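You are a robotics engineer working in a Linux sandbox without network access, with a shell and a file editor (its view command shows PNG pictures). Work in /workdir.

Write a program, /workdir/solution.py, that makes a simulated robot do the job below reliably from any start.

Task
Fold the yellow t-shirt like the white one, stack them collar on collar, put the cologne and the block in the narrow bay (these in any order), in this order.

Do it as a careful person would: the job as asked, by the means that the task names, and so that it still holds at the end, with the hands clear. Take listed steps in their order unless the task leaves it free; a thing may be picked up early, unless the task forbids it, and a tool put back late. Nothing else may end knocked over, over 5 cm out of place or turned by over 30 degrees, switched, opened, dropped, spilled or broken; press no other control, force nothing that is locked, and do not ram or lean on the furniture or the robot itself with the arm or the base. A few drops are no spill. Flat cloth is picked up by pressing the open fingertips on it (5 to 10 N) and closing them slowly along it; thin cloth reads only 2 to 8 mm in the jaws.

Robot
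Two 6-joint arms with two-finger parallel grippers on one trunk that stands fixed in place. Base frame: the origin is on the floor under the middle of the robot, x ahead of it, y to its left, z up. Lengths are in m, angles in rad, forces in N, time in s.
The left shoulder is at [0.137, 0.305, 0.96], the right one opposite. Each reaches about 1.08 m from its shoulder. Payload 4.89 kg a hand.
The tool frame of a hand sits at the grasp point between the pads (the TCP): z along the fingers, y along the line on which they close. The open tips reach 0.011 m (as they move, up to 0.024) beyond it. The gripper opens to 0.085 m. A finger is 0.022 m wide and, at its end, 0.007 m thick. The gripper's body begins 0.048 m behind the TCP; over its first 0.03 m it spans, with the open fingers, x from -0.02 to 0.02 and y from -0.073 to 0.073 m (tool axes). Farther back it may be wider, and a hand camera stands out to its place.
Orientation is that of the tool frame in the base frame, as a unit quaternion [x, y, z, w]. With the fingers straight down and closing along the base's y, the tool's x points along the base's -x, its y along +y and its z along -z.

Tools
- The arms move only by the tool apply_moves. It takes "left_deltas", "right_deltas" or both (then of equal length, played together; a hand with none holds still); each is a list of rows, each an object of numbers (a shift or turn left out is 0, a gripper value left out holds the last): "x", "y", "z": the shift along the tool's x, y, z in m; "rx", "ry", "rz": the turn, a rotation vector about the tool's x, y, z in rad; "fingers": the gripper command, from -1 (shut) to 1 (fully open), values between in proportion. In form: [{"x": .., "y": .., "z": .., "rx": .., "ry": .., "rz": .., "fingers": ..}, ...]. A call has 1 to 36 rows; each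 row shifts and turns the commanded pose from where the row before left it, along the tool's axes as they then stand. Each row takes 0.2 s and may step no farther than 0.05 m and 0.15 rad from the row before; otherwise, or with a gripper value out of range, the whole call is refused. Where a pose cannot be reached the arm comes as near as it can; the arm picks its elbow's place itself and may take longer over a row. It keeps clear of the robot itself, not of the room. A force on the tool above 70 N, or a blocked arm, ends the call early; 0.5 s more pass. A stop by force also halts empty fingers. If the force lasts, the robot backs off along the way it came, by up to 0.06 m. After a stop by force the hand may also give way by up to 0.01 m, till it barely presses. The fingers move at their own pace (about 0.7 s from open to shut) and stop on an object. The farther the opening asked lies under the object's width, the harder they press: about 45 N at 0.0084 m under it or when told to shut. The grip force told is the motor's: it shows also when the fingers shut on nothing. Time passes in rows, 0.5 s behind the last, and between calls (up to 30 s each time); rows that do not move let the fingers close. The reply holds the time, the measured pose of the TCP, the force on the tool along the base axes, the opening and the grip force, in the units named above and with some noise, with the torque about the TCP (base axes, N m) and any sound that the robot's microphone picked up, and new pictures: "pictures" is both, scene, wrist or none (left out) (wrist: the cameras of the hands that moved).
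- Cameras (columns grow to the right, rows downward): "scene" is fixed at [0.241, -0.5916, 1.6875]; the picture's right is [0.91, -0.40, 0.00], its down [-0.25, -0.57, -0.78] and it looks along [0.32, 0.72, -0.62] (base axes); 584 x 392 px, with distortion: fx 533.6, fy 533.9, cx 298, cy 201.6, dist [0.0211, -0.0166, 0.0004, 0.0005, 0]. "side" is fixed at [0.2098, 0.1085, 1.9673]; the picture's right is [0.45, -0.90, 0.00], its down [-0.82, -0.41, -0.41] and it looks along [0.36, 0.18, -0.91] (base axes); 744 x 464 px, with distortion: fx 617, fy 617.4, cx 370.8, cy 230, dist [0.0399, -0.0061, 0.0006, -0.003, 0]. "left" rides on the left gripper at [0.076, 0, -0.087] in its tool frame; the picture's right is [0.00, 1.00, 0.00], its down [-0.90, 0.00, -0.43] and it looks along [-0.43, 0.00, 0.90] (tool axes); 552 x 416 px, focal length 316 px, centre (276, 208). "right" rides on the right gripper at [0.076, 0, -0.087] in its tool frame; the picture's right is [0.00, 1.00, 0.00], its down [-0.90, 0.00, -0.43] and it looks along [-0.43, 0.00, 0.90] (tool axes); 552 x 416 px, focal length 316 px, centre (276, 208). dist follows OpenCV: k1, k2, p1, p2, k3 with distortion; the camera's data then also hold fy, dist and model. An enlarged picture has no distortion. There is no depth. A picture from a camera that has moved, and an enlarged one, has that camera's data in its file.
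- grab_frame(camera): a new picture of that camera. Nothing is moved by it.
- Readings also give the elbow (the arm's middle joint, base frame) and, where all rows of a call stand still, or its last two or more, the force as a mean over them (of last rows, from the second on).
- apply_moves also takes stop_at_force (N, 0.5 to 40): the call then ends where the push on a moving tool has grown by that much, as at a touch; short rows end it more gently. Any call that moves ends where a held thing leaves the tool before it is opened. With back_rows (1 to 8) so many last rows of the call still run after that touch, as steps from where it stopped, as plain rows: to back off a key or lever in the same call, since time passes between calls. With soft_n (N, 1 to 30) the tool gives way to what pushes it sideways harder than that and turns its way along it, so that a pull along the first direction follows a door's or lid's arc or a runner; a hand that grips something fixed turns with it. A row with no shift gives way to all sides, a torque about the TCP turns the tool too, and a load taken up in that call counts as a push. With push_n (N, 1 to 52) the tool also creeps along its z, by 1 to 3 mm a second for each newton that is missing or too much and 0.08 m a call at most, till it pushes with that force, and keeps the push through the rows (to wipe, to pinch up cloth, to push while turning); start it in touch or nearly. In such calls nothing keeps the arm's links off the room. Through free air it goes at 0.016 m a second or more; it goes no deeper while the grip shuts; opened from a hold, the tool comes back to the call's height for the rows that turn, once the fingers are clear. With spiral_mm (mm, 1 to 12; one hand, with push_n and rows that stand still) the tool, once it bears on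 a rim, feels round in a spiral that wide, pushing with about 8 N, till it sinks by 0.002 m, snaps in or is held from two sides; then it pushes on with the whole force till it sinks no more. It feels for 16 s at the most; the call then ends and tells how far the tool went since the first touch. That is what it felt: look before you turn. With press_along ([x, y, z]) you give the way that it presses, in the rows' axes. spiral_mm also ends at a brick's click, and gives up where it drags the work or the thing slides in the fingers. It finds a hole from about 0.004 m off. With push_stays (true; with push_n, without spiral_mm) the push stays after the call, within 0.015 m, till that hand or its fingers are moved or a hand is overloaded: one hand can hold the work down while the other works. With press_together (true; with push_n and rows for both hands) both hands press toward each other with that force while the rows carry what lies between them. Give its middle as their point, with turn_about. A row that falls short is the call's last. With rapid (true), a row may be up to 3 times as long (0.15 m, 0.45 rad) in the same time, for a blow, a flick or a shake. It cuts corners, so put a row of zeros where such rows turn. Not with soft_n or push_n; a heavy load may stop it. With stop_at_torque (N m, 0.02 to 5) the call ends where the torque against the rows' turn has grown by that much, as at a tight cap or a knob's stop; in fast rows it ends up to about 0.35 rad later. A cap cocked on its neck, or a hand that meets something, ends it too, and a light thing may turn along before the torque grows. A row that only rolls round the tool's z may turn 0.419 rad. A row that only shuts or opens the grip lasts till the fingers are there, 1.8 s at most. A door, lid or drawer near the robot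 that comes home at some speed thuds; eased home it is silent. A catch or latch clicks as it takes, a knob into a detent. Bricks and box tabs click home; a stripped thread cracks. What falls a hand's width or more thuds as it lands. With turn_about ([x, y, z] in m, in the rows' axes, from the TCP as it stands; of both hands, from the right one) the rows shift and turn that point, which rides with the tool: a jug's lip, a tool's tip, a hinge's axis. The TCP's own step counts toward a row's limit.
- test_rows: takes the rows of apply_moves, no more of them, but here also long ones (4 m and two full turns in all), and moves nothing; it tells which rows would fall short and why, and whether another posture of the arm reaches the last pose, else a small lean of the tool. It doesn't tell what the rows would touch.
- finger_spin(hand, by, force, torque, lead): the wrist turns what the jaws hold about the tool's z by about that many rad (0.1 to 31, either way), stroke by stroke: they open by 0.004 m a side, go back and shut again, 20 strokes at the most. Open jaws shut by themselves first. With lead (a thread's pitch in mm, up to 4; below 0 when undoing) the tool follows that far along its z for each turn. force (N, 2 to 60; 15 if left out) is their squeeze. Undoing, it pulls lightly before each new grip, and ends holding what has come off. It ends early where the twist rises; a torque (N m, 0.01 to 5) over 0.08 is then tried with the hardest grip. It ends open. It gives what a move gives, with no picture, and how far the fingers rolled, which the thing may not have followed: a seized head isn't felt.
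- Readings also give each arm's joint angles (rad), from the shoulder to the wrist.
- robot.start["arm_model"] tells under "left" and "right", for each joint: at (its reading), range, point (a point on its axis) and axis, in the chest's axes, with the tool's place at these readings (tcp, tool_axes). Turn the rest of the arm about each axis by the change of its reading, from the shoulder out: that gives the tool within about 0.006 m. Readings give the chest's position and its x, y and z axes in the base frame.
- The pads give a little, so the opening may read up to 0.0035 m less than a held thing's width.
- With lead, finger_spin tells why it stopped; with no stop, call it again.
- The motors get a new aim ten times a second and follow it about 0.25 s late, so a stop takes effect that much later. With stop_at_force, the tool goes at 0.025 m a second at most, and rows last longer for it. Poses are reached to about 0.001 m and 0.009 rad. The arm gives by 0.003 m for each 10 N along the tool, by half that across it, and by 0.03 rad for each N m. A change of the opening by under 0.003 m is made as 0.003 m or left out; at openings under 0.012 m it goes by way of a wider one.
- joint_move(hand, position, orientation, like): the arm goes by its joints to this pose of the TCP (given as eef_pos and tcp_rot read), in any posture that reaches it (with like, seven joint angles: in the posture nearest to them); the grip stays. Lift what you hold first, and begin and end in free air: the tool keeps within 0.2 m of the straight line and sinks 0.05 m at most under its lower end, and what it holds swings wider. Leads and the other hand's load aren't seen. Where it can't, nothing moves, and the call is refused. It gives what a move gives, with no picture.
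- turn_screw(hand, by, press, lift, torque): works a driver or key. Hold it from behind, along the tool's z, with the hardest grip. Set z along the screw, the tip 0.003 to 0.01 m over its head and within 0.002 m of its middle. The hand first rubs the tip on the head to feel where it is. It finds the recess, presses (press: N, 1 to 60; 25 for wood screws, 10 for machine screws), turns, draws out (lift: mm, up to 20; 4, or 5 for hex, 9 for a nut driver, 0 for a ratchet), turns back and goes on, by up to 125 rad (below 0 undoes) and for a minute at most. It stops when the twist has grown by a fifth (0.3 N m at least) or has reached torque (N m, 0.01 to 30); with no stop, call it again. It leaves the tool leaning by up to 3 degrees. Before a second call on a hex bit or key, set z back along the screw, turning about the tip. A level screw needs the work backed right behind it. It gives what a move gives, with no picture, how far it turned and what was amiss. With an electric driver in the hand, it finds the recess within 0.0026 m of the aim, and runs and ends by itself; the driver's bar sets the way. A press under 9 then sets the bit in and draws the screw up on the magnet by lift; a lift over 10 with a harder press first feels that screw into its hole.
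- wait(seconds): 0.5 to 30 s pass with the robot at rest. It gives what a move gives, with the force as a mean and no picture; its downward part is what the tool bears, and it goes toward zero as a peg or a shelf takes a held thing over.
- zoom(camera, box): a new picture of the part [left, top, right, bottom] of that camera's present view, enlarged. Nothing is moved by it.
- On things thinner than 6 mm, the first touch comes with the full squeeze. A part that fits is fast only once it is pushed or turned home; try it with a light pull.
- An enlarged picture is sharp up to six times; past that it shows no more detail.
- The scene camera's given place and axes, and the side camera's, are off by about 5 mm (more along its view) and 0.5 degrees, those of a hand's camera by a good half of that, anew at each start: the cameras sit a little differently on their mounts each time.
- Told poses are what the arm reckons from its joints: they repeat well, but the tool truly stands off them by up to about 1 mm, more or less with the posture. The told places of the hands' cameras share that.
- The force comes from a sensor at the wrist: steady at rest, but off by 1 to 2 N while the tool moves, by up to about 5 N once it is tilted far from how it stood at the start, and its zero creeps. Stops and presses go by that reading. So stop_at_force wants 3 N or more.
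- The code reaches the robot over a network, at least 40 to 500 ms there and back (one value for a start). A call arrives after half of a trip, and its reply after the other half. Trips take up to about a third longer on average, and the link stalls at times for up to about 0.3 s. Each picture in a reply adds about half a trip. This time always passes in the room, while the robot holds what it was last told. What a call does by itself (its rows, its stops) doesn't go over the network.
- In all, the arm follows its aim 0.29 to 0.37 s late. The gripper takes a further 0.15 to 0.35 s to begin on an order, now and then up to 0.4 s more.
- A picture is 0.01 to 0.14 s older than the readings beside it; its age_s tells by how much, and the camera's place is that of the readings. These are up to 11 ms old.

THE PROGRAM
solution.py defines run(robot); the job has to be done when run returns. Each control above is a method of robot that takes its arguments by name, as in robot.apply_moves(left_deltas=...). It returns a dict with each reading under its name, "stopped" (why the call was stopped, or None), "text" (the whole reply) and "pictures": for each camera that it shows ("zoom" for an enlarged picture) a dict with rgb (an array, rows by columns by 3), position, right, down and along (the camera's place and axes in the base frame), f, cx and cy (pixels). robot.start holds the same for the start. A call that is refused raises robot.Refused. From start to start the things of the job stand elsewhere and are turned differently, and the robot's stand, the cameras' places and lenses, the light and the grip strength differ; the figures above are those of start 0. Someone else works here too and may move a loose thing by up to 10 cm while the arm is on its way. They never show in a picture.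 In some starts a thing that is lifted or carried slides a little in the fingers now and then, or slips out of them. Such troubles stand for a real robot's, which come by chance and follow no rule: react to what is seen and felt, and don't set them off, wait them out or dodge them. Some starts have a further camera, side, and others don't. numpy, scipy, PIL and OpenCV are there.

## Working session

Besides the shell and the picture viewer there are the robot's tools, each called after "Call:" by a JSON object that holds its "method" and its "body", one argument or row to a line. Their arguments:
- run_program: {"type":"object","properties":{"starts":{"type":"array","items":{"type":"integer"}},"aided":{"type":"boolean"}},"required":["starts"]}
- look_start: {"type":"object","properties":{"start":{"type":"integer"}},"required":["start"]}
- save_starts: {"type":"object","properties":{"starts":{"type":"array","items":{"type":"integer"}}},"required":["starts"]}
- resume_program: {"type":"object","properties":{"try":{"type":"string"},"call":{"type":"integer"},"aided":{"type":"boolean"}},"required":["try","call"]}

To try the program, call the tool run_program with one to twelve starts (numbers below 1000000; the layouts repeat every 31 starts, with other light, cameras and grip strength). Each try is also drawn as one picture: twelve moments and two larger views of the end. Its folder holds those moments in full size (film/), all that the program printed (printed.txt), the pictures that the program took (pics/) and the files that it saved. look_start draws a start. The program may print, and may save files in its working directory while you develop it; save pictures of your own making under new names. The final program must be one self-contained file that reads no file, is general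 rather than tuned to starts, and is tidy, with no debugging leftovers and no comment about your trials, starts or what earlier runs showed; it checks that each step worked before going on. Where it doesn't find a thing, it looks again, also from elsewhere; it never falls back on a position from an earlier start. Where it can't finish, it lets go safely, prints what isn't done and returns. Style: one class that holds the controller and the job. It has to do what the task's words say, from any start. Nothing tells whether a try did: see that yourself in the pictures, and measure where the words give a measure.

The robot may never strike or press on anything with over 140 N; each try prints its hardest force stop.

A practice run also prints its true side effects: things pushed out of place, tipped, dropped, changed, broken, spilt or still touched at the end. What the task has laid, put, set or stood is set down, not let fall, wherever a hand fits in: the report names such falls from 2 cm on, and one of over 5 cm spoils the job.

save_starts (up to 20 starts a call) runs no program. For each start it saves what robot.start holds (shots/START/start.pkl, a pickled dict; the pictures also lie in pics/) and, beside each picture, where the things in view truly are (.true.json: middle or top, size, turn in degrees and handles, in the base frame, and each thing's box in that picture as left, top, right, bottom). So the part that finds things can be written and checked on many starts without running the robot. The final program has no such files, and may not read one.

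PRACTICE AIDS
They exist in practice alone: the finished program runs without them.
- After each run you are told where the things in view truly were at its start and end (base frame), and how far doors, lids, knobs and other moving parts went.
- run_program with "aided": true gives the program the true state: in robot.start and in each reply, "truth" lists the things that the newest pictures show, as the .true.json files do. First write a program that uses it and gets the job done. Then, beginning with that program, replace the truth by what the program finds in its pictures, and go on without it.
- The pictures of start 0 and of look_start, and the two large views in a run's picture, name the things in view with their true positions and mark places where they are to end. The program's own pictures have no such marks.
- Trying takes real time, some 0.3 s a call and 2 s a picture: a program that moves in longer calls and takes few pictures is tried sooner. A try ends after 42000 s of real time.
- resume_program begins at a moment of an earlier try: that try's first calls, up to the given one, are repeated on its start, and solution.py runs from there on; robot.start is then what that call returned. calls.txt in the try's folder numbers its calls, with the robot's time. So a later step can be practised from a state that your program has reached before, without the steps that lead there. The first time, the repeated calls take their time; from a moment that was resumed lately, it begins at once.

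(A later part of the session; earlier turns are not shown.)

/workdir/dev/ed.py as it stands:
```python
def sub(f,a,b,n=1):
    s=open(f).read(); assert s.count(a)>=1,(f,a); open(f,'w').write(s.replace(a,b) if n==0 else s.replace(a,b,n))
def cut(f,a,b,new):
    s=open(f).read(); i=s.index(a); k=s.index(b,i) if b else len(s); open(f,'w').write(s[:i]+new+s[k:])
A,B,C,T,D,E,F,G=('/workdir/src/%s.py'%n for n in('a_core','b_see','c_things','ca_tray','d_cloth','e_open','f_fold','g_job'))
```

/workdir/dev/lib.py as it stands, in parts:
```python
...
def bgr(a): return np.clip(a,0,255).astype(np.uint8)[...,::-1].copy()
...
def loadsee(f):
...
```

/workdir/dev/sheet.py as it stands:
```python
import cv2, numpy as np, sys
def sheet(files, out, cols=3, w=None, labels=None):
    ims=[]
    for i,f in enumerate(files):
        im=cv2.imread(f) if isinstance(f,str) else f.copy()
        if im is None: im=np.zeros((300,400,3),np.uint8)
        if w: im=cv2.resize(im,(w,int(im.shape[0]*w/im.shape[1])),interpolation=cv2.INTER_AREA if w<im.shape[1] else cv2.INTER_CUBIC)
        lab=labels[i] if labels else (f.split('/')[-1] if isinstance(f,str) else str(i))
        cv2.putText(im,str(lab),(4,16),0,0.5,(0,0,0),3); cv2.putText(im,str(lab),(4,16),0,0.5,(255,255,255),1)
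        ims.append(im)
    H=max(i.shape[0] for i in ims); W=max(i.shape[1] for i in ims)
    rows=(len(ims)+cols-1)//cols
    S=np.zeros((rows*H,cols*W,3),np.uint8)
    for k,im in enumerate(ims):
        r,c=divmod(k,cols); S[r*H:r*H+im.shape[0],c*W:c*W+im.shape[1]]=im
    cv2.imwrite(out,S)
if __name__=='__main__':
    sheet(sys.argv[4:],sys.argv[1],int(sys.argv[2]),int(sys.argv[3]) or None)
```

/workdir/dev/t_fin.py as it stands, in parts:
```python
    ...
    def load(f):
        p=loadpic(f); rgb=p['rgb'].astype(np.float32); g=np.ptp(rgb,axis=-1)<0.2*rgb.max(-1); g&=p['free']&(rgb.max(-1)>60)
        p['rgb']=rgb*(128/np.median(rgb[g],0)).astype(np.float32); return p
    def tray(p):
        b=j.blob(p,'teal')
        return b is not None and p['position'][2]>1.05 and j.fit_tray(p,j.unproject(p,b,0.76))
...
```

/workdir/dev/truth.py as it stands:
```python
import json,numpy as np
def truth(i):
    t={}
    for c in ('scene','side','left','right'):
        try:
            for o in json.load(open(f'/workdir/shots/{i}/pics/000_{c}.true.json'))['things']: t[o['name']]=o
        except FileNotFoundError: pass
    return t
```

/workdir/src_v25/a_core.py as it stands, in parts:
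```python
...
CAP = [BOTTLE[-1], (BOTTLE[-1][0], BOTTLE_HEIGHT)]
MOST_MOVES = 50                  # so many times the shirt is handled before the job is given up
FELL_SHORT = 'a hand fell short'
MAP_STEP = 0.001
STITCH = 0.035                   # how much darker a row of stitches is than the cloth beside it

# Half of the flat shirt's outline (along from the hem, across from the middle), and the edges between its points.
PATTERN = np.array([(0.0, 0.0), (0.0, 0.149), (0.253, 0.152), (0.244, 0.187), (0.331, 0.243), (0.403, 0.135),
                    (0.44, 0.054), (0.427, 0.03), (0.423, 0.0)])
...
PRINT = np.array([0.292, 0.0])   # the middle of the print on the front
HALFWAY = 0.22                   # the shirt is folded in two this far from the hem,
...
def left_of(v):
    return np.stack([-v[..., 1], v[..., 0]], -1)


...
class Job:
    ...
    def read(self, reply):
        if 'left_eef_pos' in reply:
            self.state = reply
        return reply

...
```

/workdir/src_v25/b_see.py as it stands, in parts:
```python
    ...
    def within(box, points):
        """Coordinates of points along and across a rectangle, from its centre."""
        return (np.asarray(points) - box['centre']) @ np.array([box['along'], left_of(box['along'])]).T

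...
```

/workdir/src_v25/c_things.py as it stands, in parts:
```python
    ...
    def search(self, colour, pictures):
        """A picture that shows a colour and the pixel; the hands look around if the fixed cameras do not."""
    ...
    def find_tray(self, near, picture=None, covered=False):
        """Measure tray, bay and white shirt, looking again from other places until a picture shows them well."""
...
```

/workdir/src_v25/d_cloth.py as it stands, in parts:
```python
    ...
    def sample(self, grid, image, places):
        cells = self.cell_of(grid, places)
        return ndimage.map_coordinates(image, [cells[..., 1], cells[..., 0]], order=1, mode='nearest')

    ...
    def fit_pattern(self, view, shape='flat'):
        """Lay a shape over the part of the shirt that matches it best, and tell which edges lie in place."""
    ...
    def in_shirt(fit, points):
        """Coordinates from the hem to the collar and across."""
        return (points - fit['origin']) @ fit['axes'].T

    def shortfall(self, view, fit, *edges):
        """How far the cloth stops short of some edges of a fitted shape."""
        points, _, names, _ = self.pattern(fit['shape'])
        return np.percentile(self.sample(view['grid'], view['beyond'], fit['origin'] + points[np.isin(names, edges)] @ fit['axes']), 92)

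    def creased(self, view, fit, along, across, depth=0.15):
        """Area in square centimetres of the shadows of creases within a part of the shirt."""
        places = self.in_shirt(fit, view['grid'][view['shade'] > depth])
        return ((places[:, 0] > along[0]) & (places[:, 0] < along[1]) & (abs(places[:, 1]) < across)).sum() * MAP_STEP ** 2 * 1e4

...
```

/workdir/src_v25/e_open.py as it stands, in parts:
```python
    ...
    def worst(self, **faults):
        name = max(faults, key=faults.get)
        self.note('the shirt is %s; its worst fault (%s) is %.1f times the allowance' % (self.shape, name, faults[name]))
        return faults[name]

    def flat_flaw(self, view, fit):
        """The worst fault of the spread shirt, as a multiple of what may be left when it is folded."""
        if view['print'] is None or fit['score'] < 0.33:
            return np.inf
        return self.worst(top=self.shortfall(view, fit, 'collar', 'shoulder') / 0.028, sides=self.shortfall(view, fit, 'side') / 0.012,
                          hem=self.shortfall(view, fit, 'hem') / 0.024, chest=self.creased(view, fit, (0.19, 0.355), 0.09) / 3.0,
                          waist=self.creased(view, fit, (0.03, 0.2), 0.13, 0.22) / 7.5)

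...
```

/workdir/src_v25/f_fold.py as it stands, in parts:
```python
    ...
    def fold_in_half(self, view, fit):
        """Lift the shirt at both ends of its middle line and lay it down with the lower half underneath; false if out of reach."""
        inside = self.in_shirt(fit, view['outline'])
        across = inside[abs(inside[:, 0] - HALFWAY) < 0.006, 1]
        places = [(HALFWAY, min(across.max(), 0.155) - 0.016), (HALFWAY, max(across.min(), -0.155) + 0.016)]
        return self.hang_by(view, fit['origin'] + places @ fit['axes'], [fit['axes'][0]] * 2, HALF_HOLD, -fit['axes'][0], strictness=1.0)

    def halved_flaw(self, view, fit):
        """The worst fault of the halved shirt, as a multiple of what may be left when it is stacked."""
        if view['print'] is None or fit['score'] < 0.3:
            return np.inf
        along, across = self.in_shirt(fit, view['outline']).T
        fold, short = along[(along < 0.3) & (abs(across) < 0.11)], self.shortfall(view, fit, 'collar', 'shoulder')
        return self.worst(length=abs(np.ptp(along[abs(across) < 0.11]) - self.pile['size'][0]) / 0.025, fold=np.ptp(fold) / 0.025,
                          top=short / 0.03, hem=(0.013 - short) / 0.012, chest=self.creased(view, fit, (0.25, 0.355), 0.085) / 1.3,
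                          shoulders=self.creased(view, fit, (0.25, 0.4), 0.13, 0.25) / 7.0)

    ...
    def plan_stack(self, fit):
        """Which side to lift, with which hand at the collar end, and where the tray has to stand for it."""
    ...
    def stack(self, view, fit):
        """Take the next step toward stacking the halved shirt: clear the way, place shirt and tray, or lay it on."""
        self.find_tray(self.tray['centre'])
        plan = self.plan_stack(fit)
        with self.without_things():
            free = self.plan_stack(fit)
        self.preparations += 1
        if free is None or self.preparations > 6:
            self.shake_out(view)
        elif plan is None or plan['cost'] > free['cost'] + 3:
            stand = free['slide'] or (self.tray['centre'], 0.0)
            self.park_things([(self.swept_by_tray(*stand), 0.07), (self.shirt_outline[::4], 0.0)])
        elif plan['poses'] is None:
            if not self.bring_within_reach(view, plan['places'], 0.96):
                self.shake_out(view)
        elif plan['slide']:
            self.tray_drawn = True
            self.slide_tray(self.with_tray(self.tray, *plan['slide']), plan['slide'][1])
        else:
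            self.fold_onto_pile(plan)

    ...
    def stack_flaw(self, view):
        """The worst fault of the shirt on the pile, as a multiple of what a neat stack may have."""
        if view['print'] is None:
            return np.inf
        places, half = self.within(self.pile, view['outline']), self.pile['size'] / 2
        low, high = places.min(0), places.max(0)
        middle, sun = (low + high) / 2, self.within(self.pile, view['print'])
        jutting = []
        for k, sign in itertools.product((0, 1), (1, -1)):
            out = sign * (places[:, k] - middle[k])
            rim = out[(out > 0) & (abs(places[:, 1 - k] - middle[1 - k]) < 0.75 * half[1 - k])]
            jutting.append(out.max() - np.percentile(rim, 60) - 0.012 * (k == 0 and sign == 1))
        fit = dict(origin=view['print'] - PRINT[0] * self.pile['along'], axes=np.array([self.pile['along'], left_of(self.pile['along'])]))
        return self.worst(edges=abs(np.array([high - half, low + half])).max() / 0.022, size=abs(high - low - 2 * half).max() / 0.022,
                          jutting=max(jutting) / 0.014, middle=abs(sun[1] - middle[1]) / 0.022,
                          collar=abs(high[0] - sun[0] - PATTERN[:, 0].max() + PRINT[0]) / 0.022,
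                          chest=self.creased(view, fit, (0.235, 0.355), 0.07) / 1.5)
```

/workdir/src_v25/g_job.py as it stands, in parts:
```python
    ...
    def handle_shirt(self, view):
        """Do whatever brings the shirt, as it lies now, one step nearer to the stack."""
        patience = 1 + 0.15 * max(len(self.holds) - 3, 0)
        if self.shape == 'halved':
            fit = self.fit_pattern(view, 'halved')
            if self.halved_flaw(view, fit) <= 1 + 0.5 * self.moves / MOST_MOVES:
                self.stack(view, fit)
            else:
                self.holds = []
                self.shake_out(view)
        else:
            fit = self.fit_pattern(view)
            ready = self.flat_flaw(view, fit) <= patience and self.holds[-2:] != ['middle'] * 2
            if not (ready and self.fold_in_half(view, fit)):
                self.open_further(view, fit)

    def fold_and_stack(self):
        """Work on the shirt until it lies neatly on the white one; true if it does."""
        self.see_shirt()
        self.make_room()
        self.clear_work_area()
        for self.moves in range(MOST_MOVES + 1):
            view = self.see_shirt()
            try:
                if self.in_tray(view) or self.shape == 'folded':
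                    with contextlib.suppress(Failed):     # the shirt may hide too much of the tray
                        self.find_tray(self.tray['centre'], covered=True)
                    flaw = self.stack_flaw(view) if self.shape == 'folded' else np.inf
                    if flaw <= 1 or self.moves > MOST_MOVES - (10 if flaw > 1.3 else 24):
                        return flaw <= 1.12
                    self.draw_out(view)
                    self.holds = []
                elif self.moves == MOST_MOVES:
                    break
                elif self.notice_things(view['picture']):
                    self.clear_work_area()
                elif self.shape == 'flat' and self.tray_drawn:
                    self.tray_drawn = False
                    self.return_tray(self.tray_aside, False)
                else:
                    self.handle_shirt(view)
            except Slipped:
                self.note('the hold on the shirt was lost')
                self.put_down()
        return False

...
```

```bash
cd /workdir/dev && cat > t_coll3.py <<'EOF'
from lib import *
import re
rows=pickle.load(open('stacks2.pkl','rb')); out=[]; seen=set()
for R,see,o,s,rp,r,fl in rows:
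    if R<'022': continue
    n=int(see[3:]); j,v,d=loadsee('/workdir/runs/%s/see%02d.pkl'%(R,n-1))
    if d.get('shape')!='halved' or v['print'] is None: continue
    fit=j.fit_pattern(v,'halved'); T=d['truth']
    neck=j.in_shirt(fit,np.array(T['neck'][:2]))*[1,s]*1000; sun=j.in_shirt(fit,v['print'])*[1,s]*1000
    out.append((R,n,o,s,rp,neck,sun,r,fit['score']))
for R,n,o,s,rp,neck,sun,r,sc in sorted(out,key=lambda x:x[7][1]): print('%-14s %2d %2d %2d %s before neck %4.0f %4.0f sun %4.0f %4.0f score %.2f | after neck %4.0f %4.0f sun %4.0f %4.0f'%(R,n,o,s,'R' if rp else ' ',*neck,*sun,sc,r[0],r[1],r[3],r[4]))
X=np.array([[x[5][1],x[6][1],x[0]>'026',x[4],1] for x in out],float)
for name,k in (('neck',1),('sun',4)):
    y=np.array([x[7][k] for x in out]); c=np.linalg.lstsq(X,y,rcond=None)[0]; print(name,c,'sd',y.std(),'->',(y-X@c).std())
pickle.dump(out,open('stacks3.pkl','wb'))
EOF
python3 t_coll3.py
```

```text
022_start47     9 -1 -1   before neck  428  -38 sun  289   -1 score 0.45 | after neck  111  -34 sun  -31   -2
023_start75    10 -1 -1   before neck  433  -27 sun  292    2 score 0.55 | after neck  102  -32 sun  -32   -9
023_start81    11 -1 -1   before neck  434  -21 sun  291   -0 score 0.56 | after neck  114  -21 sun  -33  -11
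022_start48    10  1 -1   before neck  418  -14 sun  294    0 score 0.45 | after neck  100  -20 sun  -30   -8
022_start34     8 -1 -1   before neck  429  -20 sun  293   -0 score 0.59 | after neck  102  -20 sun  -34   -3
028_start165   11  1 -1 R before neck  423  -22 sun  294    1 score 0.42 | after neck  104  -19 sun  -30    2
023_start77    11  1 -1   before neck  426  -10 sun  292    3 score 0.54 | after neck   98  -18 sun  -28   13
027_start146   20  1  1   before neck  428  -17 sun  292    0 score 0.56 | after neck  104  -18 sun  -33   -5
027_start135   10  1  1 R before neck  422  -22 sun  292   -0 score 0.53 | after neck  102  -15 sun  -30   -6
023_start70    18  1  1   before neck  426   -7 sun  292    0 score 0.61 | after neck   95  -14 sun  -35   -8
026_start121    7  1 -1 R before neck  427  -30 sun  291   -0 score 0.43 | after neck  111  -14 sun  -30    6
028_start179   17  1  1   before neck  433   -6 sun  294    2 score 0.62 | after neck   99  -13 sun  -26   -7
023_start90     7  1 -1   before neck  429  -14 sun  291    1 score 0.49 | after neck  115  -13 sun  -20   -3
023_start63     7 -1 -1   before neck  420  -12 sun  293   -0 score 0.54 | after neck   96  -12 sun  -36   -3
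028_start158    7 -1 -1 R before neck  435   -6 sun  294    1 score 0.61 | after neck  101  -10 sun  -29    1
022_start36     8 -1 -1   before neck  426  -13 sun  295    1 score 0.73 | after neck  106   -9 sun  -26   -8
022_start38     7  1 -1   before neck  409   -4 sun  292    1 score 0.47 | after neck   88   -9 sun  -35   -0
023_start84    17  1 -1   before neck  418   -5 sun  292   -1 score 0.64 | after neck   95   -8 sun  -39   -9
023_start85    20  1  1   before neck  436   -3 sun  295    0 score 0.63 | after neck   98   -8 sun  -12  -14
023_start82    15  1  1   before neck  413    2 sun  292   -1 score 0.52 | after neck   95   -8 sun  -28  -10
027_start135   19  1  1   before neck  423  -15 sun  290    0 score 0.39 | after neck   99   -7 sun  -33   -2
027_start146    8  1 -1 R before neck  411   -7 sun  292    2 score 0.50 | after neck   82   -7 sun  -39    2
027_start130    9  1  1 R before neck  430  -13 sun  296    1 score 0.60 | after neck  108   -7 sun  -15   -6
027_start136   11  1  1 R before neck  432  -15 sun  295    0 score 0.62 | after neck  109   -7 sun  -26   -2
028_start131    7 -1 -1 R before neck  421   -5 sun  291   -1 score 0.49 | after neck   96   -6 sun  -40   -6
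028_start163    7  1  1 R before neck  420  -17 sun  295   -1 score 0.46 | after neck  108   -6 sun  -24    1
027_start129   10  1 -1 R before neck  414   -7 sun  292    0 score 0.56 | after neck   90   -5 sun  -35    1
026_start114    8 -1 -1 R before neck  418   -6 sun  293    0 score 0.55 | after neck  103   -4 sun  -31   -7
028_start158   23  1  1   before neck  418  -12 sun  290   -0 score 0.53 | after neck   94   -4 sun  -39    7
026_start113    9  1  1 R before neck  421   -8 sun  294   -0 score 0.65 | after neck   99   -3 sun  -32   -0
027_start130   15 -1 -1   before neck  429  -11 sun  293    1 score 0.65 | after neck  111   -2 sun  -24    1
028_start173    7 -1 -1 R before neck  423  -12 sun  294   -1 score 0.68 | after neck  101   -2 sun  -33   -2
023_start85     9 -1 -1   before neck  416    1 sun  290    0 score 0.41 | after neck   97   -1 sun  -37    1
027_start143   10  1 -1 R before neck  430  -15 sun  292    0 score 0.55 | after neck  114   -1 sun  -15   12
023_start88     8 -1 -1   before neck  421    4 sun  292   -0 score 0.59 | after neck   95   -1 sun  -32   -0
026_start116    9  1  1 R before neck  422   -8 sun  289    2 score 0.49 | after neck  102   -0 sun  -32    1
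023_start63    17 -1 -1   before neck  421    1 sun  290    0 score 0.50 | after neck   93    1 sun  -38    2
023_start63    26 -1 -1   before neck  434   13 sun  293   -0 score 0.58 | after neck  108    1 sun  -36   -4
028_start159    6 -1 -1 R before neck  418  -16 sun  293   -2 score 0.58 | after neck  102    2 sun  -22   -2
023_start70     7  1 -1   before neck  416   -0 sun  292    1 score 0.43 | after neck  102    3 sun  -32   -4
022_start33    10  1  1   before neck  431    3 sun  295    0 score 0.61 | after neck  103    3 sun  -30  -10
028_start131   20  1 -1   before neck  418    0 sun  289   -0 score 0.53 | after neck   96    3 sun  -35    4
027_start129   21  1 -1   before neck  424   -7 sun  293   -1 score 0.54 | after neck  108    4 sun  -32   -2
022_start43     9  1  1   before neck  428    6 sun  292   -1 score 0.64 | after neck  104    4 sun  -30   -4
026_start124   10  1  1 R before neck  426   -7 sun  292    0 score 0.55 | after neck  101    4 sun  -34    2
026_start122    7 -1 -1 R before neck  422   -8 sun  295    1 score 0.56 | after neck   99    4 sun  -30   -2
027_start143   27  1  1   before neck  435   -1 sun  291   -0 score 0.62 | after neck  104    5 sun  -26   12
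022_start40    11  1  1   before neck  421    6 sun  291    1 score 0.69 | after neck  101    5 sun  -33   -0
028_start169    8  1 -1 R before neck  434    5 sun  295   -0 score 0.74 | after neck  101    5 sun  -25    9
027_start133   15  1  1   before neck  428   -2 sun  296    0 score 0.66 | after neck  107    6 sun  -19    5
027_start139   14  1  1 R before neck  430   -3 sun  290   -1 score 0.61 | after neck  104    6 sun  -25    1
028_start159   13  1  1   before neck  425    3 sun  291   -4 score 0.61 | after neck  101    6 sun  -21   -3
028_start165   20  1 -1   before neck  428    5 sun  295   -1 score 0.54 | after neck  108    7 sun  -28   -2
028_start179    9 -1 -1 R before neck  425   -7 sun  294    0 score 0.61 | after neck  104    7 sun  -24    4
022_start55     8 -1 -1   before neck  421   12 sun  291   -0 score 0.58 | after neck  102    8 sun  -22  -10
028_start163   14  1  1   before neck  423   12 sun  291    0 score 0.66 | after neck   96    8 sun  -33    4
022_start42     8  1  1   before neck  424   13 sun  295   -1 score 0.59 | after neck   97    8 sun  -29    4
028_start171    8 -1 -1 R before neck  428   -4 sun  293   -2 score 0.59 | after neck  106    9 sun  -19    3
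023_start72    13  1  1   before neck  439   15 sun  291    0 score 0.49 | after neck  114   10 sun  -35   -8
028_start171   23 -1 -1   before neck  430   -0 sun  290    1 score 0.50 | after neck  108   10 sun  -25    5
028_start156   23  1  1 R before neck  416    5 sun  292    1 score 0.45 | after neck   96   11 sun  -37    9
027_start126   15  1  1 R before neck  424  -18 sun  291    1 score 0.58 | after neck  106   11 sun  -36    4
028_start139    7  1 -1 R before neck  439   -3 sun  295    2 score 0.51 | after neck  116   13 sun  -18   19
028_start135   22  1  1   before neck  435   14 sun  292   -0 score 0.61 | after neck  111   13 sun  -33    2
026_start110    9  1 -1 R before neck  431    5 sun  294    1 score 0.53 | after neck  109   13 sun  -21    6
028_start173   21 -1 -1   before neck  430    7 sun  294    0 score 0.62 | after neck  105   14 sun  -31    5
028_start135   13  1  1 R before neck  418   -3 sun  293    0 score 0.59 | after neck  104   15 sun  -29    7
026_start117   11  1  1 R before neck  423    2 sun  290    0 score 0.60 | after neck  102   15 sun  -31   -5
027_start151   14  1  1 R before neck  422   11 sun  292    3 score 0.55 | after neck   99   15 sun  -31   11
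026_start128   11 -1 -1 R before neck  432    8 sun  291    0 score 0.58 | after neck  109   17 sun  -33   15
027_start143   21  1  1   before neck  429    3 sun  291   -1 score 0.67 | after neck  110   19 sun  -24    9
026_start119    9 -1 -1 R before neck  420   -2 sun  292    0 score 0.55 | after neck   99   19 sun  -29   11
026_start123   16  1  1 R before neck  430    5 sun  292   -0 score 0.62 | after neck  105   20 sun  -18    7
027_start133    8  1  1 R before neck  432    1 sun  293    1 score 0.69 | after neck  110   22 sun  -21   11
028_start139   18 -1 -1   before neck  420   17 sun  292    1 score 0.53 | after neck  100   23 sun  -23   11
028_start169   42  1  1   before neck  422   22 sun  288    1 score 0.38 | after neck   93   24 sun  -40   10
027_start141   15  1  1 R before neck  419   50 sun  292   -1 score 0.51 | after neck   94   52 sun  -24   -0
027_start131   20  1 -1   before neck  399   61 sun  290   -0 score 0.49 | after neck   70   55 sun  -42   11
neck [ 0.864 -1.013  8.104  4.541 -3.388] sd 14.939572164891342 -> 5.512664017990332
sun [ 0.118  1.798  7.163  0.283 -4.099] sd 6.939796947484973 -> 5.432496904541665
```

```bash
cd /workdir/dev && cat > t_coll4.py <<'EOF'
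from lib import *
out=pickle.load(open('stacks3.pkl','rb')); out=sorted(out,key=lambda x:x[7][1]); pick=out[:4]+out[20:60:7]+out[-5:]
ims=[];labs=[]
for R,n,o,s,rp,neck,sun,r,sc in pick:
    j,v,d=loadsee('/workdir/runs/%s/see%02d.pkl'%(R,n-1)); fit=j.fit_pattern(v,'halved')
    A,B=np.meshgrid(np.arange(400)*0.0005-0.1,0.47-np.arange(280)*0.0005); P=fit['origin']+np.stack([B,-A],-1)@fit['axes']
    im=np.stack([j.sample(v['grid'],v['rgb'][...,k],P) for k in range(3)],-1); im=bgr((im-60)*1.4)
    nk=j.in_shirt(fit,np.array(d['truth']['neck'][:2])); cv2.circle(im,(int((0.1-nk[1])/0.0005),int((0.47-nk[0])/0.0005)),4,(255,0,0),1)
    for a in (0.36,0.38,0.40,0.42,0.44): cv2.line(im,(0,int((0.47-a)/0.0005)),(10,int((0.47-a)/0.0005)),(0,0,255),1)
    ims.append(im); labs.append('%s/%d'%(R,n-1))
sheet(ims,'/workdir/view/a.png',4,labels=labs)
EOF
python3 t_coll4.py
```

```text
(no output)
```

View /workdir/view/a.png

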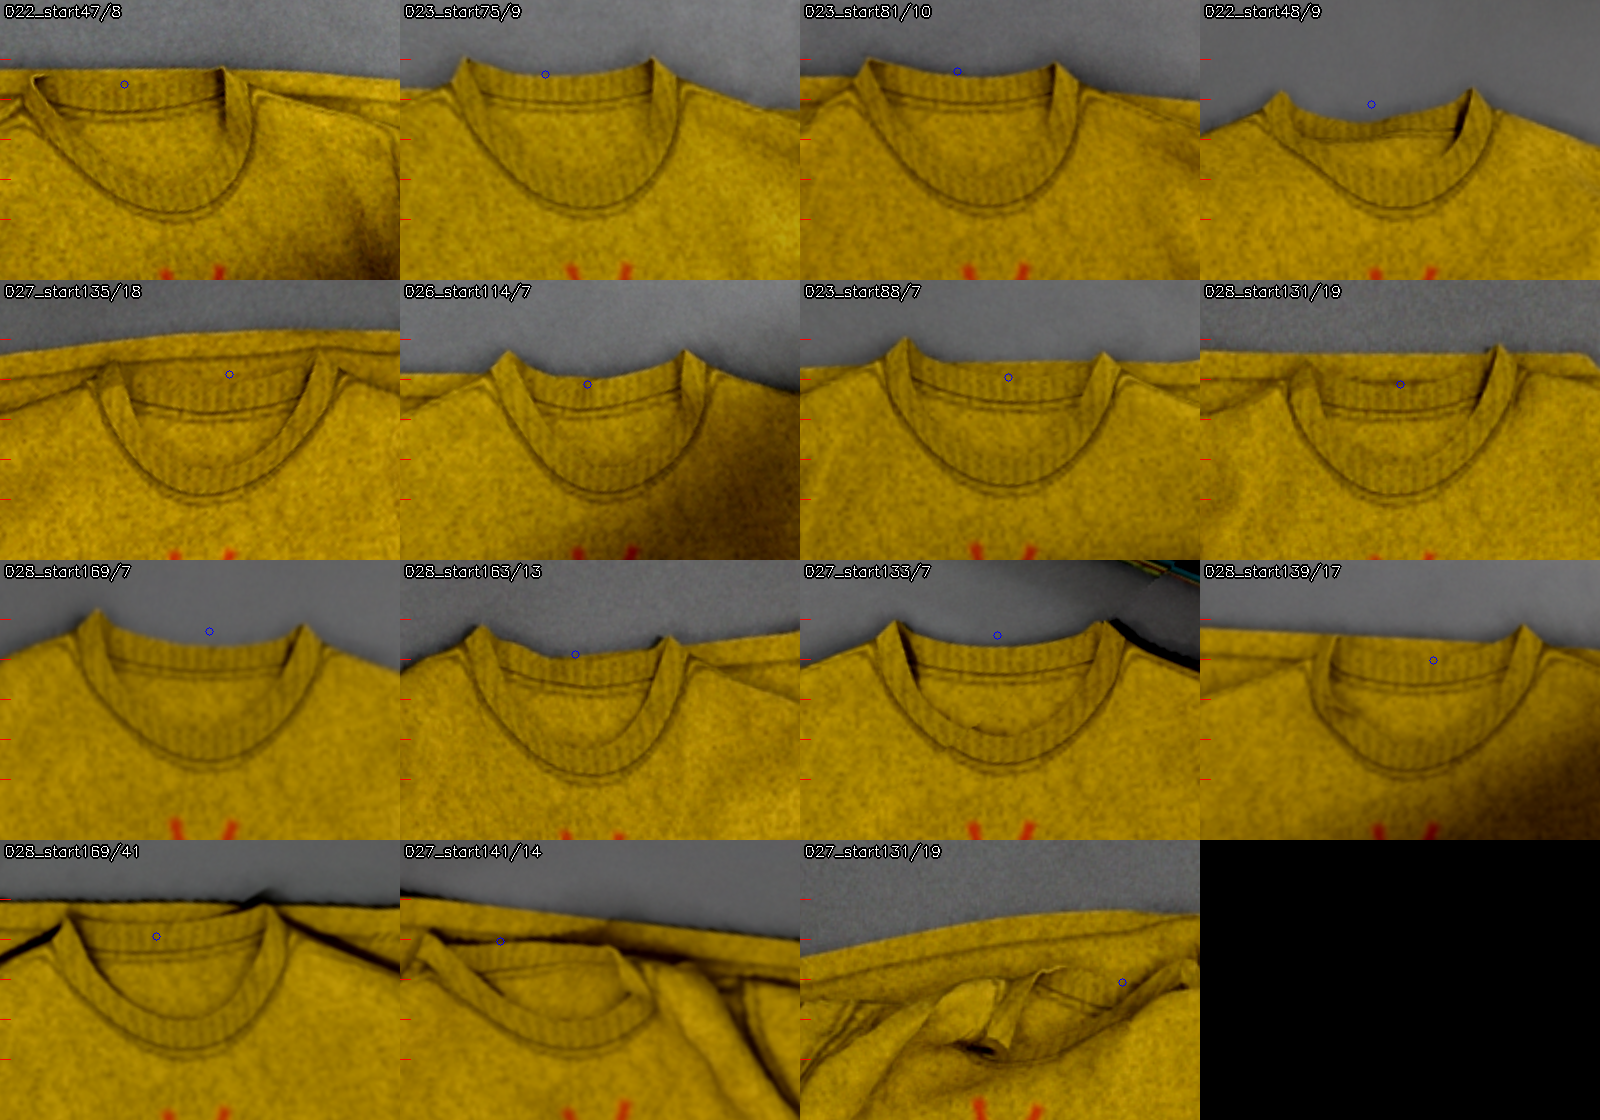

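```bash
cd /workdir/dev && cat > t_coll5.py <<'EOF'
from lib import *
import re,os
def find_collar(self, view, along):
    """How clearly the seam of the collar shows beyond the print, and the middle of the neck."""
    axes, angles = np.array([along, left_of(along)]), np.linspace(-1.3, 1.3, 33)
    rise, across = 1 - np.cos(angles), np.sin(angles)
    lines = np.minimum(view['shade'], 0.12)
    lines = lines - cv2.GaussianBlur(lines, (0, 0), 4)

    def clarity(shapes, blur):
        u, v, depth, width, shear, tilt = np.moveaxis(shapes[..., None], -2, 0)
        seam = np.stack([u + depth * rise + tilt * across, v + width * across + shear * rise], -1)
        return self.sample(view['grid'], blur, view['print'] + seam @ axes).mean(-1)

    shapes = np.array(list(itertools.product(np.arange(0.056, 0.088, 0.003), np.arange(-0.03, 0.031, 0.003), (0.05, 0.064),
                                             (0.05, 0.057), np.arange(-0.032, 0.033, 0.008), (-0.008, 0.0, 0.008))))
    shapes = shapes[np.argsort(-clarity(shapes, cv2.GaussianBlur(lines, (0, 0), 1.2)))[:8]]
    steps = np.array(list(itertools.product((-1, 0, 1), repeat=6))) * [1, 1, 2, 1, 2, 1.5]
    for size in (0.002, 0.002, 0.001, 0.001):
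        trials = shapes[:, None] + size * steps
        scores = clarity(trials, lines)
        shapes = trials[np.arange(len(shapes)), scores.argmax(1)]
    best = shapes[scores.max(1).argmax()]
    return scores.max(), best
if __name__=='__main__':
  res=[]
  for R in sorted(sum((glob.glob('/workdir/runs/'+a+'*') for a in sys.argv[1:]),[])):
    for f in sorted(glob.glob(R+'/see*.pkl')):
        d=pickle.load(open(f,'rb'))
        if not d.get('truth') or d.get('shape') is None: continue
        L=open(R+'/log.txt').read().split('\n'); i=next(k for k,l in enumerate(L) if '  '+f[-9:-4]+' ' in l)
        nxt=' '.join(L[i+1:i+5]).split('  see')[0]
        if d['shape']=='flat' and 'its middle' not in nxt: continue
        j,v,d=loadsee(f)
        if v['print'] is None: continue
        al=j.pile['along'] if d['shape']=='folded' else j.fit_pattern(v,d['shape'])['axes'][0]
        t=time.time(); sc,b=find_collar(j,v,al); t=time.time()-t
        nk=(np.array(d['truth']['neck'][:2])-v['print'])@np.array([al,left_of(al)]).T
        res.append((f[14:-4],d['shape'],sc,b,nk,t,al))
  pickle.dump(res,open('collars_%s.pkl'%sys.argv[1],'wb'))
EOF
(python3 t_coll5.py 026 027 & python3 t_coll5.py 028 023; wait); cat > t_coll6.py <<'EOF'
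from lib import *
res=sum((pickle.load(open(f,'rb')) for f in glob.glob('collars_*.pkl')),[]); print(len(res),'time',np.mean([r[5] for r in res]))
B=np.array([r[3] for r in res]); N=np.array([r[4] for r in res]); S=np.array([r[2] for r in res]); K=np.array([r[1] for r in res])
print('clarity',np.percentile(S,[0,2,5,10,25,50,90]))
g=S>np.percentile(S,8)
X=np.c_[B,np.ones(len(B))]
for k in (0,1):
    c=np.linalg.lstsq(X[g],N[g,k],rcond=None)[0]; e=N[:,k]-X@c; print(k,c,[(s,round(1000*e[g&(K==s)].std(),1),round(1000*e[g&(K==s)].mean(),1)) for s in set(K)])
print(np.percentile(B[g],[2,50,98],axis=0))
e=N[:,1]-(B[:,1]+B[:,4])
for i in sorted(set(np.argsort(-abs(e))[:14])|set(np.argsort(S)[:10]),key=lambda i:S[i]): print(res[i][0],K[i],'%.3f'%S[i],np.round(1000*B[i]),np.round(1000*N[i]),round(1000*e[i]))
EOF
python3 t_coll6.py
```

```text
309 time 0.08253510252943316
clarity [0.026 0.043 0.045 0.048 0.051 0.053 0.055]
0 [ 1.159  0.167  0.388 -0.724 -0.025 -0.18   0.062] [(np.str_('halved'), np.float64(4.9), np.float64(1.5)), (np.str_('folded'), np.float64(5.8), np.float64(-0.2)), (np.str_('flat'), np.float64(7.2), np.float64(-3.2))]
1 [-0.006  1.088  0.1   -0.629  1.04  -0.231  0.03 ] [(np.str_('halved'), np.float64(4.5), np.float64(-0.7)), (np.str_('folded'), np.float64(5.0), np.float64(0.5)), (np.str_('flat'), np.float64(4.2), np.float64(1.1))]
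[[ 0.065 -0.019  0.04   0.048 -0.013 -0.014]
 [ 0.076 -0.003  0.06   0.057  0.002 -0.004]
 [ 0.08   0.016  0.074  0.063  0.02   0.012]]
027_start131/see18 halved 0.026 [ 69.  -0.  56.  61. -38.  -3.] [110. -60.] -22
027_start131/see19 halved 0.031 [ 69. -13.  38.  51. -36. -12.] [108. -61.] -12
028_start156/see17 flat 0.034 [ 67. -13.  66.  50.  -4.   4.] [116.  -5.] 12
028_start158/see07 folded 0.042 [74. -9. 62. 58. 16. -5.] [130.  11.] 4
027_start143/see21 folded 0.042 [75. -7. 74. 51. 10. -5.] [134.  10.] 7
028_start158/see16 flat 0.043 [ 77. -18.  40.  51.   2.  -8.] [108.  -0.] 16
026_start110/see08 halved 0.043 [78.  2. 46. 54. -2.  8.] [137.  -5.] -5
028_start156/see06 halved 0.043 [65. 12. 40. 51. 14.  8.] [118.  28.] 2
026_start110/see07 halved 0.044 [78. -7. 60. 60.  4. -2.] [136.  -5.] -2
027_start141/see13 halved 0.044 [74. 11. 42. 51. 18. -2.] [127.  51.] 22
027_start131/see17 flat 0.044 [ 72. -15.  38.  48.  -4.  -5.] [ 96. -41.] -22
027_start141/see14 halved 0.045 [75. 19. 46. 56. 12.  5.] [128.  51.] 20
023_start84/see08 halved 0.046 [ 72. -12.  46.  47.  -6.  -5.] [106.   3.] 21
027_start151/see06 halved 0.046 [67. -7. 60. 48. -2. -3.] [116.   8.] 17
026_start123/see14 flat 0.046 [ 65.  -6.  44.  46.  -6. -11.] [114.   4.] 16
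026_start114/see06 halved 0.049 [ 72. -10.  52.  49.   4. -10.] [125.   7.] 13
027_start129/see19 halved 0.050 [ 75.  -7.  42.  49.   0. -14.] [131.   6.] 13
026_start114/see07 halved 0.050 [ 72. -10.  48.  48.   4.  -8.] [125.   7.] 13
028_start171/see18 halved 0.051 [74. 24. 48. 54.  6. 11.] [138.  50.] 20
027_start141/see15 folded 0.052 [75. 20. 48. 55. 20. -7.] [119.  53.] 13
028_start169/see39 flat 0.053 [ 79.  -5.  54.  51.  18. -15.] [137.  26.] 13
```

```bash
cd /workdir/dev && cat > t_coll7.py <<'EOF'
from lib import *
res=sum((pickle.load(open(f,'rb')) for f in glob.glob('collars_*.pkl')),[]); D={r[0]:r for r in res}
B=np.array([r[3] for r in res]); N=np.array([r[4] for r in res]); S=np.array([r[2] for r in res]); g=S>0.04
for cols in ([1,4],[1,4,5]):
    X=np.c_[B[:,cols],np.ones(len(B))]; c=np.linalg.lstsq(X[g],N[g,1],rcond=None)[0]; print(c,1000*(N[g,1]-X[g]@c).std())
P=[]
for r in res:
    if r[1]!='flat': continue
    k=r[0][:-2]+'%02d'%(int(r[0][-2:])+1)
    if k in D and D[k][1]=='halved': P.append((r[3][1]+r[3][4],r[4][1],D[k][4][1],r[2],D[k][2],r[4][0],D[k][4][0]))
P=np.array(P); print(len(P),np.corrcoef(P.T)[2,:3],np.polyfit(P[:,0],P[:,2],1))
print(np.round(P[np.argsort(-abs(P[:,2]))[:16]]*1000))
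print(np.round(P[np.argsort(-abs(P[:,0]))[:10]]*1000))
EOF
python3 t_coll7.py; cat ed.py; cat e17.py; cat e16.py
```

```text
[0.943 1.191 0.   ] 5.88081156136673
[ 1.15   1.025 -0.374  0.   ] 5.637142130049192
67 [0.756 0.851 1.   ] [ 0.871 -0.001]
[[-19. -41. -60.  44.  26.  96. 110.]
 [ 41.  50.  51.  49.  44. 129. 127.]
 [ 26.  35.  50.  54.  51. 125. 138.]
 [ 21.  24.  30.  52.  51. 122. 135.]
 [ 23.  25.  28.  55.  43. 135. 118.]
 [-34. -36. -26.  51.  50. 133. 136.]
 [-16.  -0. -24.  43.  52. 108. 126.]
 [ 40.  44.  23.  54.  51. 129. 129.]
 [ 13.  26.  22.  53.  53. 137. 134.]
 [-17. -20. -22.  53.  51. 126. 130.]
 [ -5.  -3. -18.  49.  54. 103. 133.]
 [-11. -10. -18.  51.  55. 123. 136.]
 [ -9.  -8. -17.  53.  53. 121. 125.]
 [  5.  14. -17.  48.  53. 120. 125.]
 [ 13.  12.  16.  45.  46. 104. 129.]
 [ -7.  -5.  16.  56.  53. 119. 137.]]
[[ 41.  50.  51.  49.  44. 129. 127.]
 [ 40.  44.  23.  54.  51. 129. 129.]
 [-34. -36. -26.  51.  50. 133. 136.]
 [ 26.  35.  50.  54.  51. 125. 138.]
 [ 23.  25.  28.  55.  43. 135. 118.]
 [-22. -16. -10.  47.  45. 139. 133.]
 [ 22.  23.  13.  48.  53. 137. 131.]
 [ 21.  24.  30.  52.  51. 122. 135.]
 [ 21.  15.   5.  47.  51. 116. 135.]
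 [-19. -22. -14.  48.  50. 121. 128.]]
def sub(f,a,b,n=1):
    s=open(f).read(); assert s.count(a)>=1,(f,a); open(f,'w').write(s.replace(a,b) if n==0 else s.replace(a,b,n))
def cut(f,a,b,new):
    s=open(f).read(); i=s.index(a); k=s.index(b,i) if b else len(s); open(f,'w').write(s[:i]+new+s[k:])
A,B,C,T,D,E,F,G=('/workdir/src/%s.py'%n for n in('a_core','b_see','c_things','ca_tray','d_cloth','e_open','f_fold','g_job'))
class R(Dev):
    def drag(s,place,goal,*a,**k):
        s.note('  drag %s -> %s margins %.3f %.3f'%(place,goal,s.table_margin(place),s.table_margin(goal))); Dev.drag(s,place,goal,*a,**k); s.snap('scene')
    def bring_within_reach(s,view,places,reach=0.99):
        s.note('  places %s dist %s min margin %.3f'%(places,[s.distance(h,p) for h,p in places.items()],s.table_margin(view['outline']).min())); Dev.bring_within_reach(s,view,places,reach)
def run(robot):
    j=R(robot)
    try:
        j.state=dict(j.state,pictures={'scene':robot.grab_frame(camera='scene')['pictures']['scene']})
        j.survey(); j.holds=['corners']; j.moves=8
        for j.moves in (8,9,10):
            v=j.see_shirt()
            if j.moves<10: j.handle_shirt(v)
    except Exception: j.note(traceback.format_exc())
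class Full(Dev):
    stacks=0
    def see_shirt(s):
        if time.time()-s.t0>7200 and s.shape!='folded': raise Failed('real time is up')
        return Dev.see_shirt(s)
    def fold_onto_pile(s,plan):
        s.note('  order %d side %d'%(plan['order'],plan['side'])); s.side=plan['side']
        Dev.fold_onto_pile(s,plan)
    def stack_flaw(s,view):
        f=Dev.stack_flaw(s,view); s.stacks+=1
        if f<=1.5 and s.stacks==1:
            for along,across in((-0.09,s.side),(-0.09,-s.side),(-0.03,s.side),(0.04,s.side),(-0.02,-s.side)):
                place=s.pile['centre']+along*s.pile['along']+0.068*across*left_of(s.pile['along'])
                hand,pose=s.best_pinch(place,s.pile['along'],level=TRAY_HEIGHT+0.006,opening=0.025)
                s.travel({hand:s.shifted(pose,z=s.z+0.095)},0.11); s.touch_down(hand,0.07,4.0); z=s.now(hand)[2]-s.z
                s.move({hand:[s.shifted(s.now(hand),z=s.z+0.11)]}); s.snap(hand)
                s.note('  pat %.2f %d z %.3f top %s'%(along,across,z,s.truth.get('yellow t-shirt',{}).get('top_z')))
            f=Dev.stack_flaw(s,s.see_shirt())
        if s.stacks==1 and time.time()-s.t0<3500 and int(1e4*abs(s.tray_home['centre'][0]))%3: s.note('  FORCED REDO'); return 9
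        return f
def run(robot):
    j=Full(robot)
    try: j.run()
    except Exception: j.note(traceback.format_exc())
```

```bash
cd /workdir/dev && cat > t_hf.py <<'EOF'
from lib import *
import re
rows=[]
for R in sorted(sum((glob.glob('/workdir/runs/'+a+'*') for a in sys.argv[1:]),[])):
    L=open(R+'/log.txt').read().split('\n')
    for i,l in enumerate(L):
        if 'by its middle' not in l: continue
        k=next((k for k in range(i,len(L)) if '  see' in L[k]),None)
        if k is None: continue
        n=int(re.search(r'see(\d+)',L[k]).group(1)); j,v,d=loadsee(R+'/see%02d.pkl'%n)
        if v['print'] is None or d['shape']!='halved': continue
        fit=j.fit_pattern(v,'halved'); al,ac=j.in_shirt(fit,v['outline']).T; fold=np.median(al[(al<0.3)&(abs(ac)<.11)])
        short=j.shortfall(v,fit,'collar','shoulder'); T=d['truth']
        neck=j.in_shirt(fit,np.array(T['neck'][:2]))[0]; hem=j.in_shirt(fit,np.array(T['own_corners'])[:2,:2])[:,0]
        j2,v2,d2=loadsee(R+'/see%02d.pkl'%(n-1)); f2=j2.fit_pattern(v2); al2,ac2=j2.in_shirt(f2,v2['outline']).T
        hem0=np.median(al2[(al2<0.1)&(abs(ac2)<.11)])
        rows.append([short,np.ptp(al[abs(ac)<.11])-j.pile['size'][0],neck-fold,hem.mean()-fold,j.in_shirt(fit,v['print'])[0]-fold,hem0,j2.in_shirt(f2,v2['print'])[0],j2.in_shirt(f2,np.array(d2['truth']['neck'][:2]))[0]])
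X=1000*np.array(rows); pickle.dump(X,open('hf.pkl','wb'))
print('short, length diff, neck-fold, hem-fold, sun-fold | flat: hem, sun, neck'); print(np.percentile(X,[5,10,25,50,75,90,95],axis=0).round()); print(np.corrcoef(X.T).round(2)); print(len(X),(X[:,0]<1).mean(),(X[:,0]>30).mean(),(abs(X[:,1])>25).mean())
EOF
python3 t_hf.py 026 027 028
```

```text
short, length diff, neck-fold, hem-fold, sun-fold | flat: hem, sun, neck
[[ -6. -20. 188. 150.  65.  -3. 288. 401.]
 [ -3. -14. 190. 154.  66.  -1. 289. 405.]
 [  5. -10. 197. 169.  68.   2. 289. 411.]
 [  7.  -7. 204. 191.  71.   5. 290. 418.]
 [ 11.  -2. 210. 200.  75.   7. 292. 423.]
 [ 18.   1. 216. 204.  79.  10. 293. 429.]
 [ 22.   3. 219. 205.  81.  13. 294. 430.]]
[[ 1.   -0.46  0.11 -0.67  0.46  0.33 -0.24  0.27]
 [-0.46  1.    0.56  0.23  0.43  0.    0.13 -0.05]
 [ 0.11  0.56  1.   -0.04  0.75  0.25 -0.23  0.42]
 [-0.67  0.23 -0.04  1.   -0.37 -0.16 -0.01 -0.13]
 [ 0.46  0.43  0.75 -0.37  1.    0.28 -0.1   0.33]
 [ 0.33  0.    0.25 -0.16  0.28  1.   -0.55  0.38]
 [-0.24  0.13 -0.23 -0.01 -0.1  -0.55  1.   -0.47]
 [ 0.27 -0.05  0.42 -0.13  0.33  0.38 -0.47  1.  ]]
67 0.16417910447761194 0.014925373134328358 0.029850746268656716
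```

```bash
cd /workdir/dev && python3 - <<'EOF'
from ed import *
sub(A,"MOST_MOVES = 50 ","MOST_MOVES = 75 ")
sub(A,"STITCH = 0.035                   # how much darker a row of stitches is than the cloth beside it\n",
"STITCH = 0.035                   # how much darker a row of stitches is than the cloth beside it\nSEAM = 0.036                     # the same for the collar's seam, as a mean over its length\n")
sub(D,'''    def creased(self, view, fit,''','''    def find_collar(self, view, along):
        """How clearly the collar's curved seam shows beyond the print, and how far the neck lies to the left of the print."""
        axes, angles = np.array([along, left_of(along)]), np.linspace(-1.3, 1.3, 33)
        rise, across = 1 - np.cos(angles), np.sin(angles)
        lines = np.minimum(view['shade'], 0.12)
        lines -= cv2.GaussianBlur(lines, (0, 0), 4)

        def clarity(arcs, image):
            start, side, depth, width, shear, tilt = np.moveaxis(arcs[..., None], -2, 0)
            seam = np.stack([start + depth * rise + tilt * across, side + width * across + shear * rise], -1)
            return self.sample(view['grid'], image, view['print'] + seam @ axes).mean(-1)

        arcs = np.array(list(itertools.product(np.arange(0.056, 0.088, 0.003), np.linspace(-0.033, 0.033, 23), (0.05, 0.064),
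                                               (0.05, 0.057), np.linspace(-0.032, 0.032, 9), (-0.008, 0.0, 0.008))))
        arcs = arcs[np.argsort(-clarity(arcs, cv2.GaussianBlur(lines, (0, 0), 1.2)))[:8]]
        steps = np.array(list(itertools.product((-1, 0, 1), repeat=6))) * [1, 1, 2, 1, 2, 1.5]
        for size in (0.002, 0.002, 0.001, 0.001):
            trials = arcs[:, None] + size * steps
            arcs = trials[np.arange(len(arcs)), clarity(trials, lines).argmax(1)]
        scores = clarity(arcs, lines)
        _, side, _, _, shear, _ = arcs[scores.argmax()]
        return max(scores.max(), 1e-3), side + 1.2 * shear

    def creased(self, view, fit,''')
sub(E,'''            return np.inf
        return self.worst(top=''','''            return np.inf
        clarity, askew = self.find_collar(view, fit['axes'][0])
        return self.worst(top=''')
sub(E,'''0.13, 0.22) / 7.5)''','''0.13, 0.22) / 7.5, collar=max(abs(askew) / 0.026, SEAM / clarity))''')
sub(F,'''        places = [(HALFWAY, min(across.max(), 0.155) - 0.016), (HALFWAY, max(across.min(), -0.155) + 0.016)]
''','''        line = HALFWAY - 0.002     # so that the hem stays hidden under the shoulders
        places = [(line, min(across.max(), 0.155) - 0.016), (line, max(across.min(), -0.155) + 0.016)]
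''')
sub(F,'''self.shortfall(view, fit, 'collar', 'shoulder')
        return self.worst(length''','''self.shortfall(view, fit, 'collar', 'shoulder')
        clarity, askew = self.find_collar(view, fit['axes'][0])
        return self.worst(length''')
sub(F,'''0.13, 0.25) / 7.0)''','''0.13, 0.25) / 7.0, collar=max(abs(askew) / 0.028, SEAM / clarity))''')
sub(F,'''        self.find_tray(self.tray['centre'])
        plan = self.plan_stack(fit)
''','''        askew = self.find_collar(view, fit['axes'][0])[1]
        fit = dict(fit, origin=fit['origin'] + 0.55 * askew * fit['axes'][1])     # the middle goes between print and collar
        self.find_tray(self.tray['centre'])
        plan = self.plan_stack(fit)
''')
cut(F,"        return self.worst(edges=",None,'''        clarity, askew = self.find_collar(view, self.pile['along'])
        neck = sun[1] + askew
        return self.worst(edges=abs(np.array([high - half, low + half])).max() / 0.022, size=abs(high - low - 2 * half).max() / 0.022,
                          jutting=max(jutting) / 0.014, middle=abs(sun[1] - middle[1]) / 0.025,
                          top=abs(high[0] - sun[0] - PATTERN[:, 0].max() + PRINT[0]) / 0.022,
                          collar=max(abs(neck) / 0.021, abs(neck - middle[1]) / 0.021, SEAM / clarity),
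                          chest=self.creased(view, fit, (0.235, 0.355), 0.07) / 1.5)
''')
sub(G,"<= 1 + 0.5 * self.moves / MOST_MOVES:","<= 1 + 0.01 * self.moves:")
sub(G,'''                    if flaw <= 1 or self.moves > MOST_MOVES - (10 if flaw > 1.3 else 24):
                        return flaw <= 1.12
''','''                    neat = flaw <= (1.1 if self.moves > MOST_MOVES / 2 else 1)
                    if neat or self.moves > MOST_MOVES - 10:
                        return neat
''')
EOF
cat > t_coll8.py <<'EOF'
from lib import *
rows=pickle.load(open('stacks2.pkl','rb'))
for R,see,o,s,rp,r,fl in rows:
    if R<'022': continue
    j,v,d=loadsee('/workdir/runs/%s/%s.pkl'%(R,see)); j.worst=lambda **f:f; f=j.stack_flaw(v); c,a=j.find_collar(v,j.pile['along'])
    est=1000*s*(j.within(j.pile,v['print'])[1]+a)
    if f['collar']>0.85 or abs(r[1])>19 or abs(r[2])>19: print(R,see,'true %.0f rel %.0f est %.0f clarity %.3f collar %.2f old flaw %.1f'%(r[1],r[2],est,c,f['collar'],fl))
EOF
python3 t_coll8.py
```

```text
022_start34 see08 true -20 rel -19 est -17 clarity 0.054 collar 0.86 old flaw 0.2
022_start47 see09 true -34 rel -33 est -19 clarity 0.057 collar 1.02 old flaw 1.5
022_start48 see10 true -20 rel -18 est -22 clarity 0.053 collar 1.06 old flaw 0.4
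023_start63 see08 true -12 rel -16 est -21 clarity 0.052 collar 1.02 old flaw 0.3
023_start72 see14 true 9 rel 8 est 21 clarity 0.054 collar 1.00 old flaw 0.5
023_start75 see10 true -32 rel -29 est -29 clarity 0.054 collar 1.37 old flaw 0.5
023_start75 see11 true -34 rel -31 est -25 clarity 0.054 collar 1.19 old flaw 0.5
023_start77 see12 true -23 rel -15 est -23 clarity 0.054 collar 1.08 old flaw 0.8
023_start81 see11 true -21 rel -23 est -14 clarity 0.052 collar 0.74 old flaw 0.5
023_start81 see12 true -23 rel -24 est -15 clarity 0.055 collar 0.81 old flaw 0.6
023_start85 see09 true -1 rel -9 est 8 clarity 0.049 collar 1.36 old flaw 2.8
026_start117 see11 true 15 rel 17 est 18 clarity 0.053 collar 0.88 old flaw 0.6
026_start119 see09 true 19 rel 19 est 22 clarity 0.055 collar 1.06 old flaw 0.7
026_start123 see16 true 20 rel 19 est 23 clarity 0.052 collar 1.10 old flaw 0.7
026_start128 see11 true 17 rel 17 est 23 clarity 0.054 collar 1.10 old flaw 0.7
027_start131 see20 true 55 rel 60 est 46 clarity 0.049 collar 2.59 old flaw 1.5
027_start133 see08 true 22 rel 23 est 24 clarity 0.054 collar 1.18 old flaw 0.9
027_start135 see19 true -7 rel -16 est -10 clarity 0.054 collar 0.91 old flaw 0.9
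027_start141 see15 true 52 rel 53 est 44 clarity 0.052 collar 2.30 old flaw 0.7
027_start143 see21 true 19 rel 7 est 14 clarity 0.042 collar 0.85 old flaw 1.0
028_start135 see13 true 15 rel 19 est 18 clarity 0.052 collar 0.97 old flaw 0.8
028_start139 see07 true 13 rel 16 est 22 clarity 0.056 collar 1.06 old flaw 0.8
028_start139 see18 true 23 rel 21 est 29 clarity 0.053 collar 1.36 old flaw 0.4
028_start158 see07 true -10 rel -13 est -9 clarity 0.042 collar 0.86 old flaw 2.3
028_start165 see11 true -19 rel -19 est -29 clarity 0.052 collar 1.37 old flaw 1.0
028_start169 see42 true 24 rel 20 est 23 clarity 0.053 collar 1.11 old flaw 0.4
```

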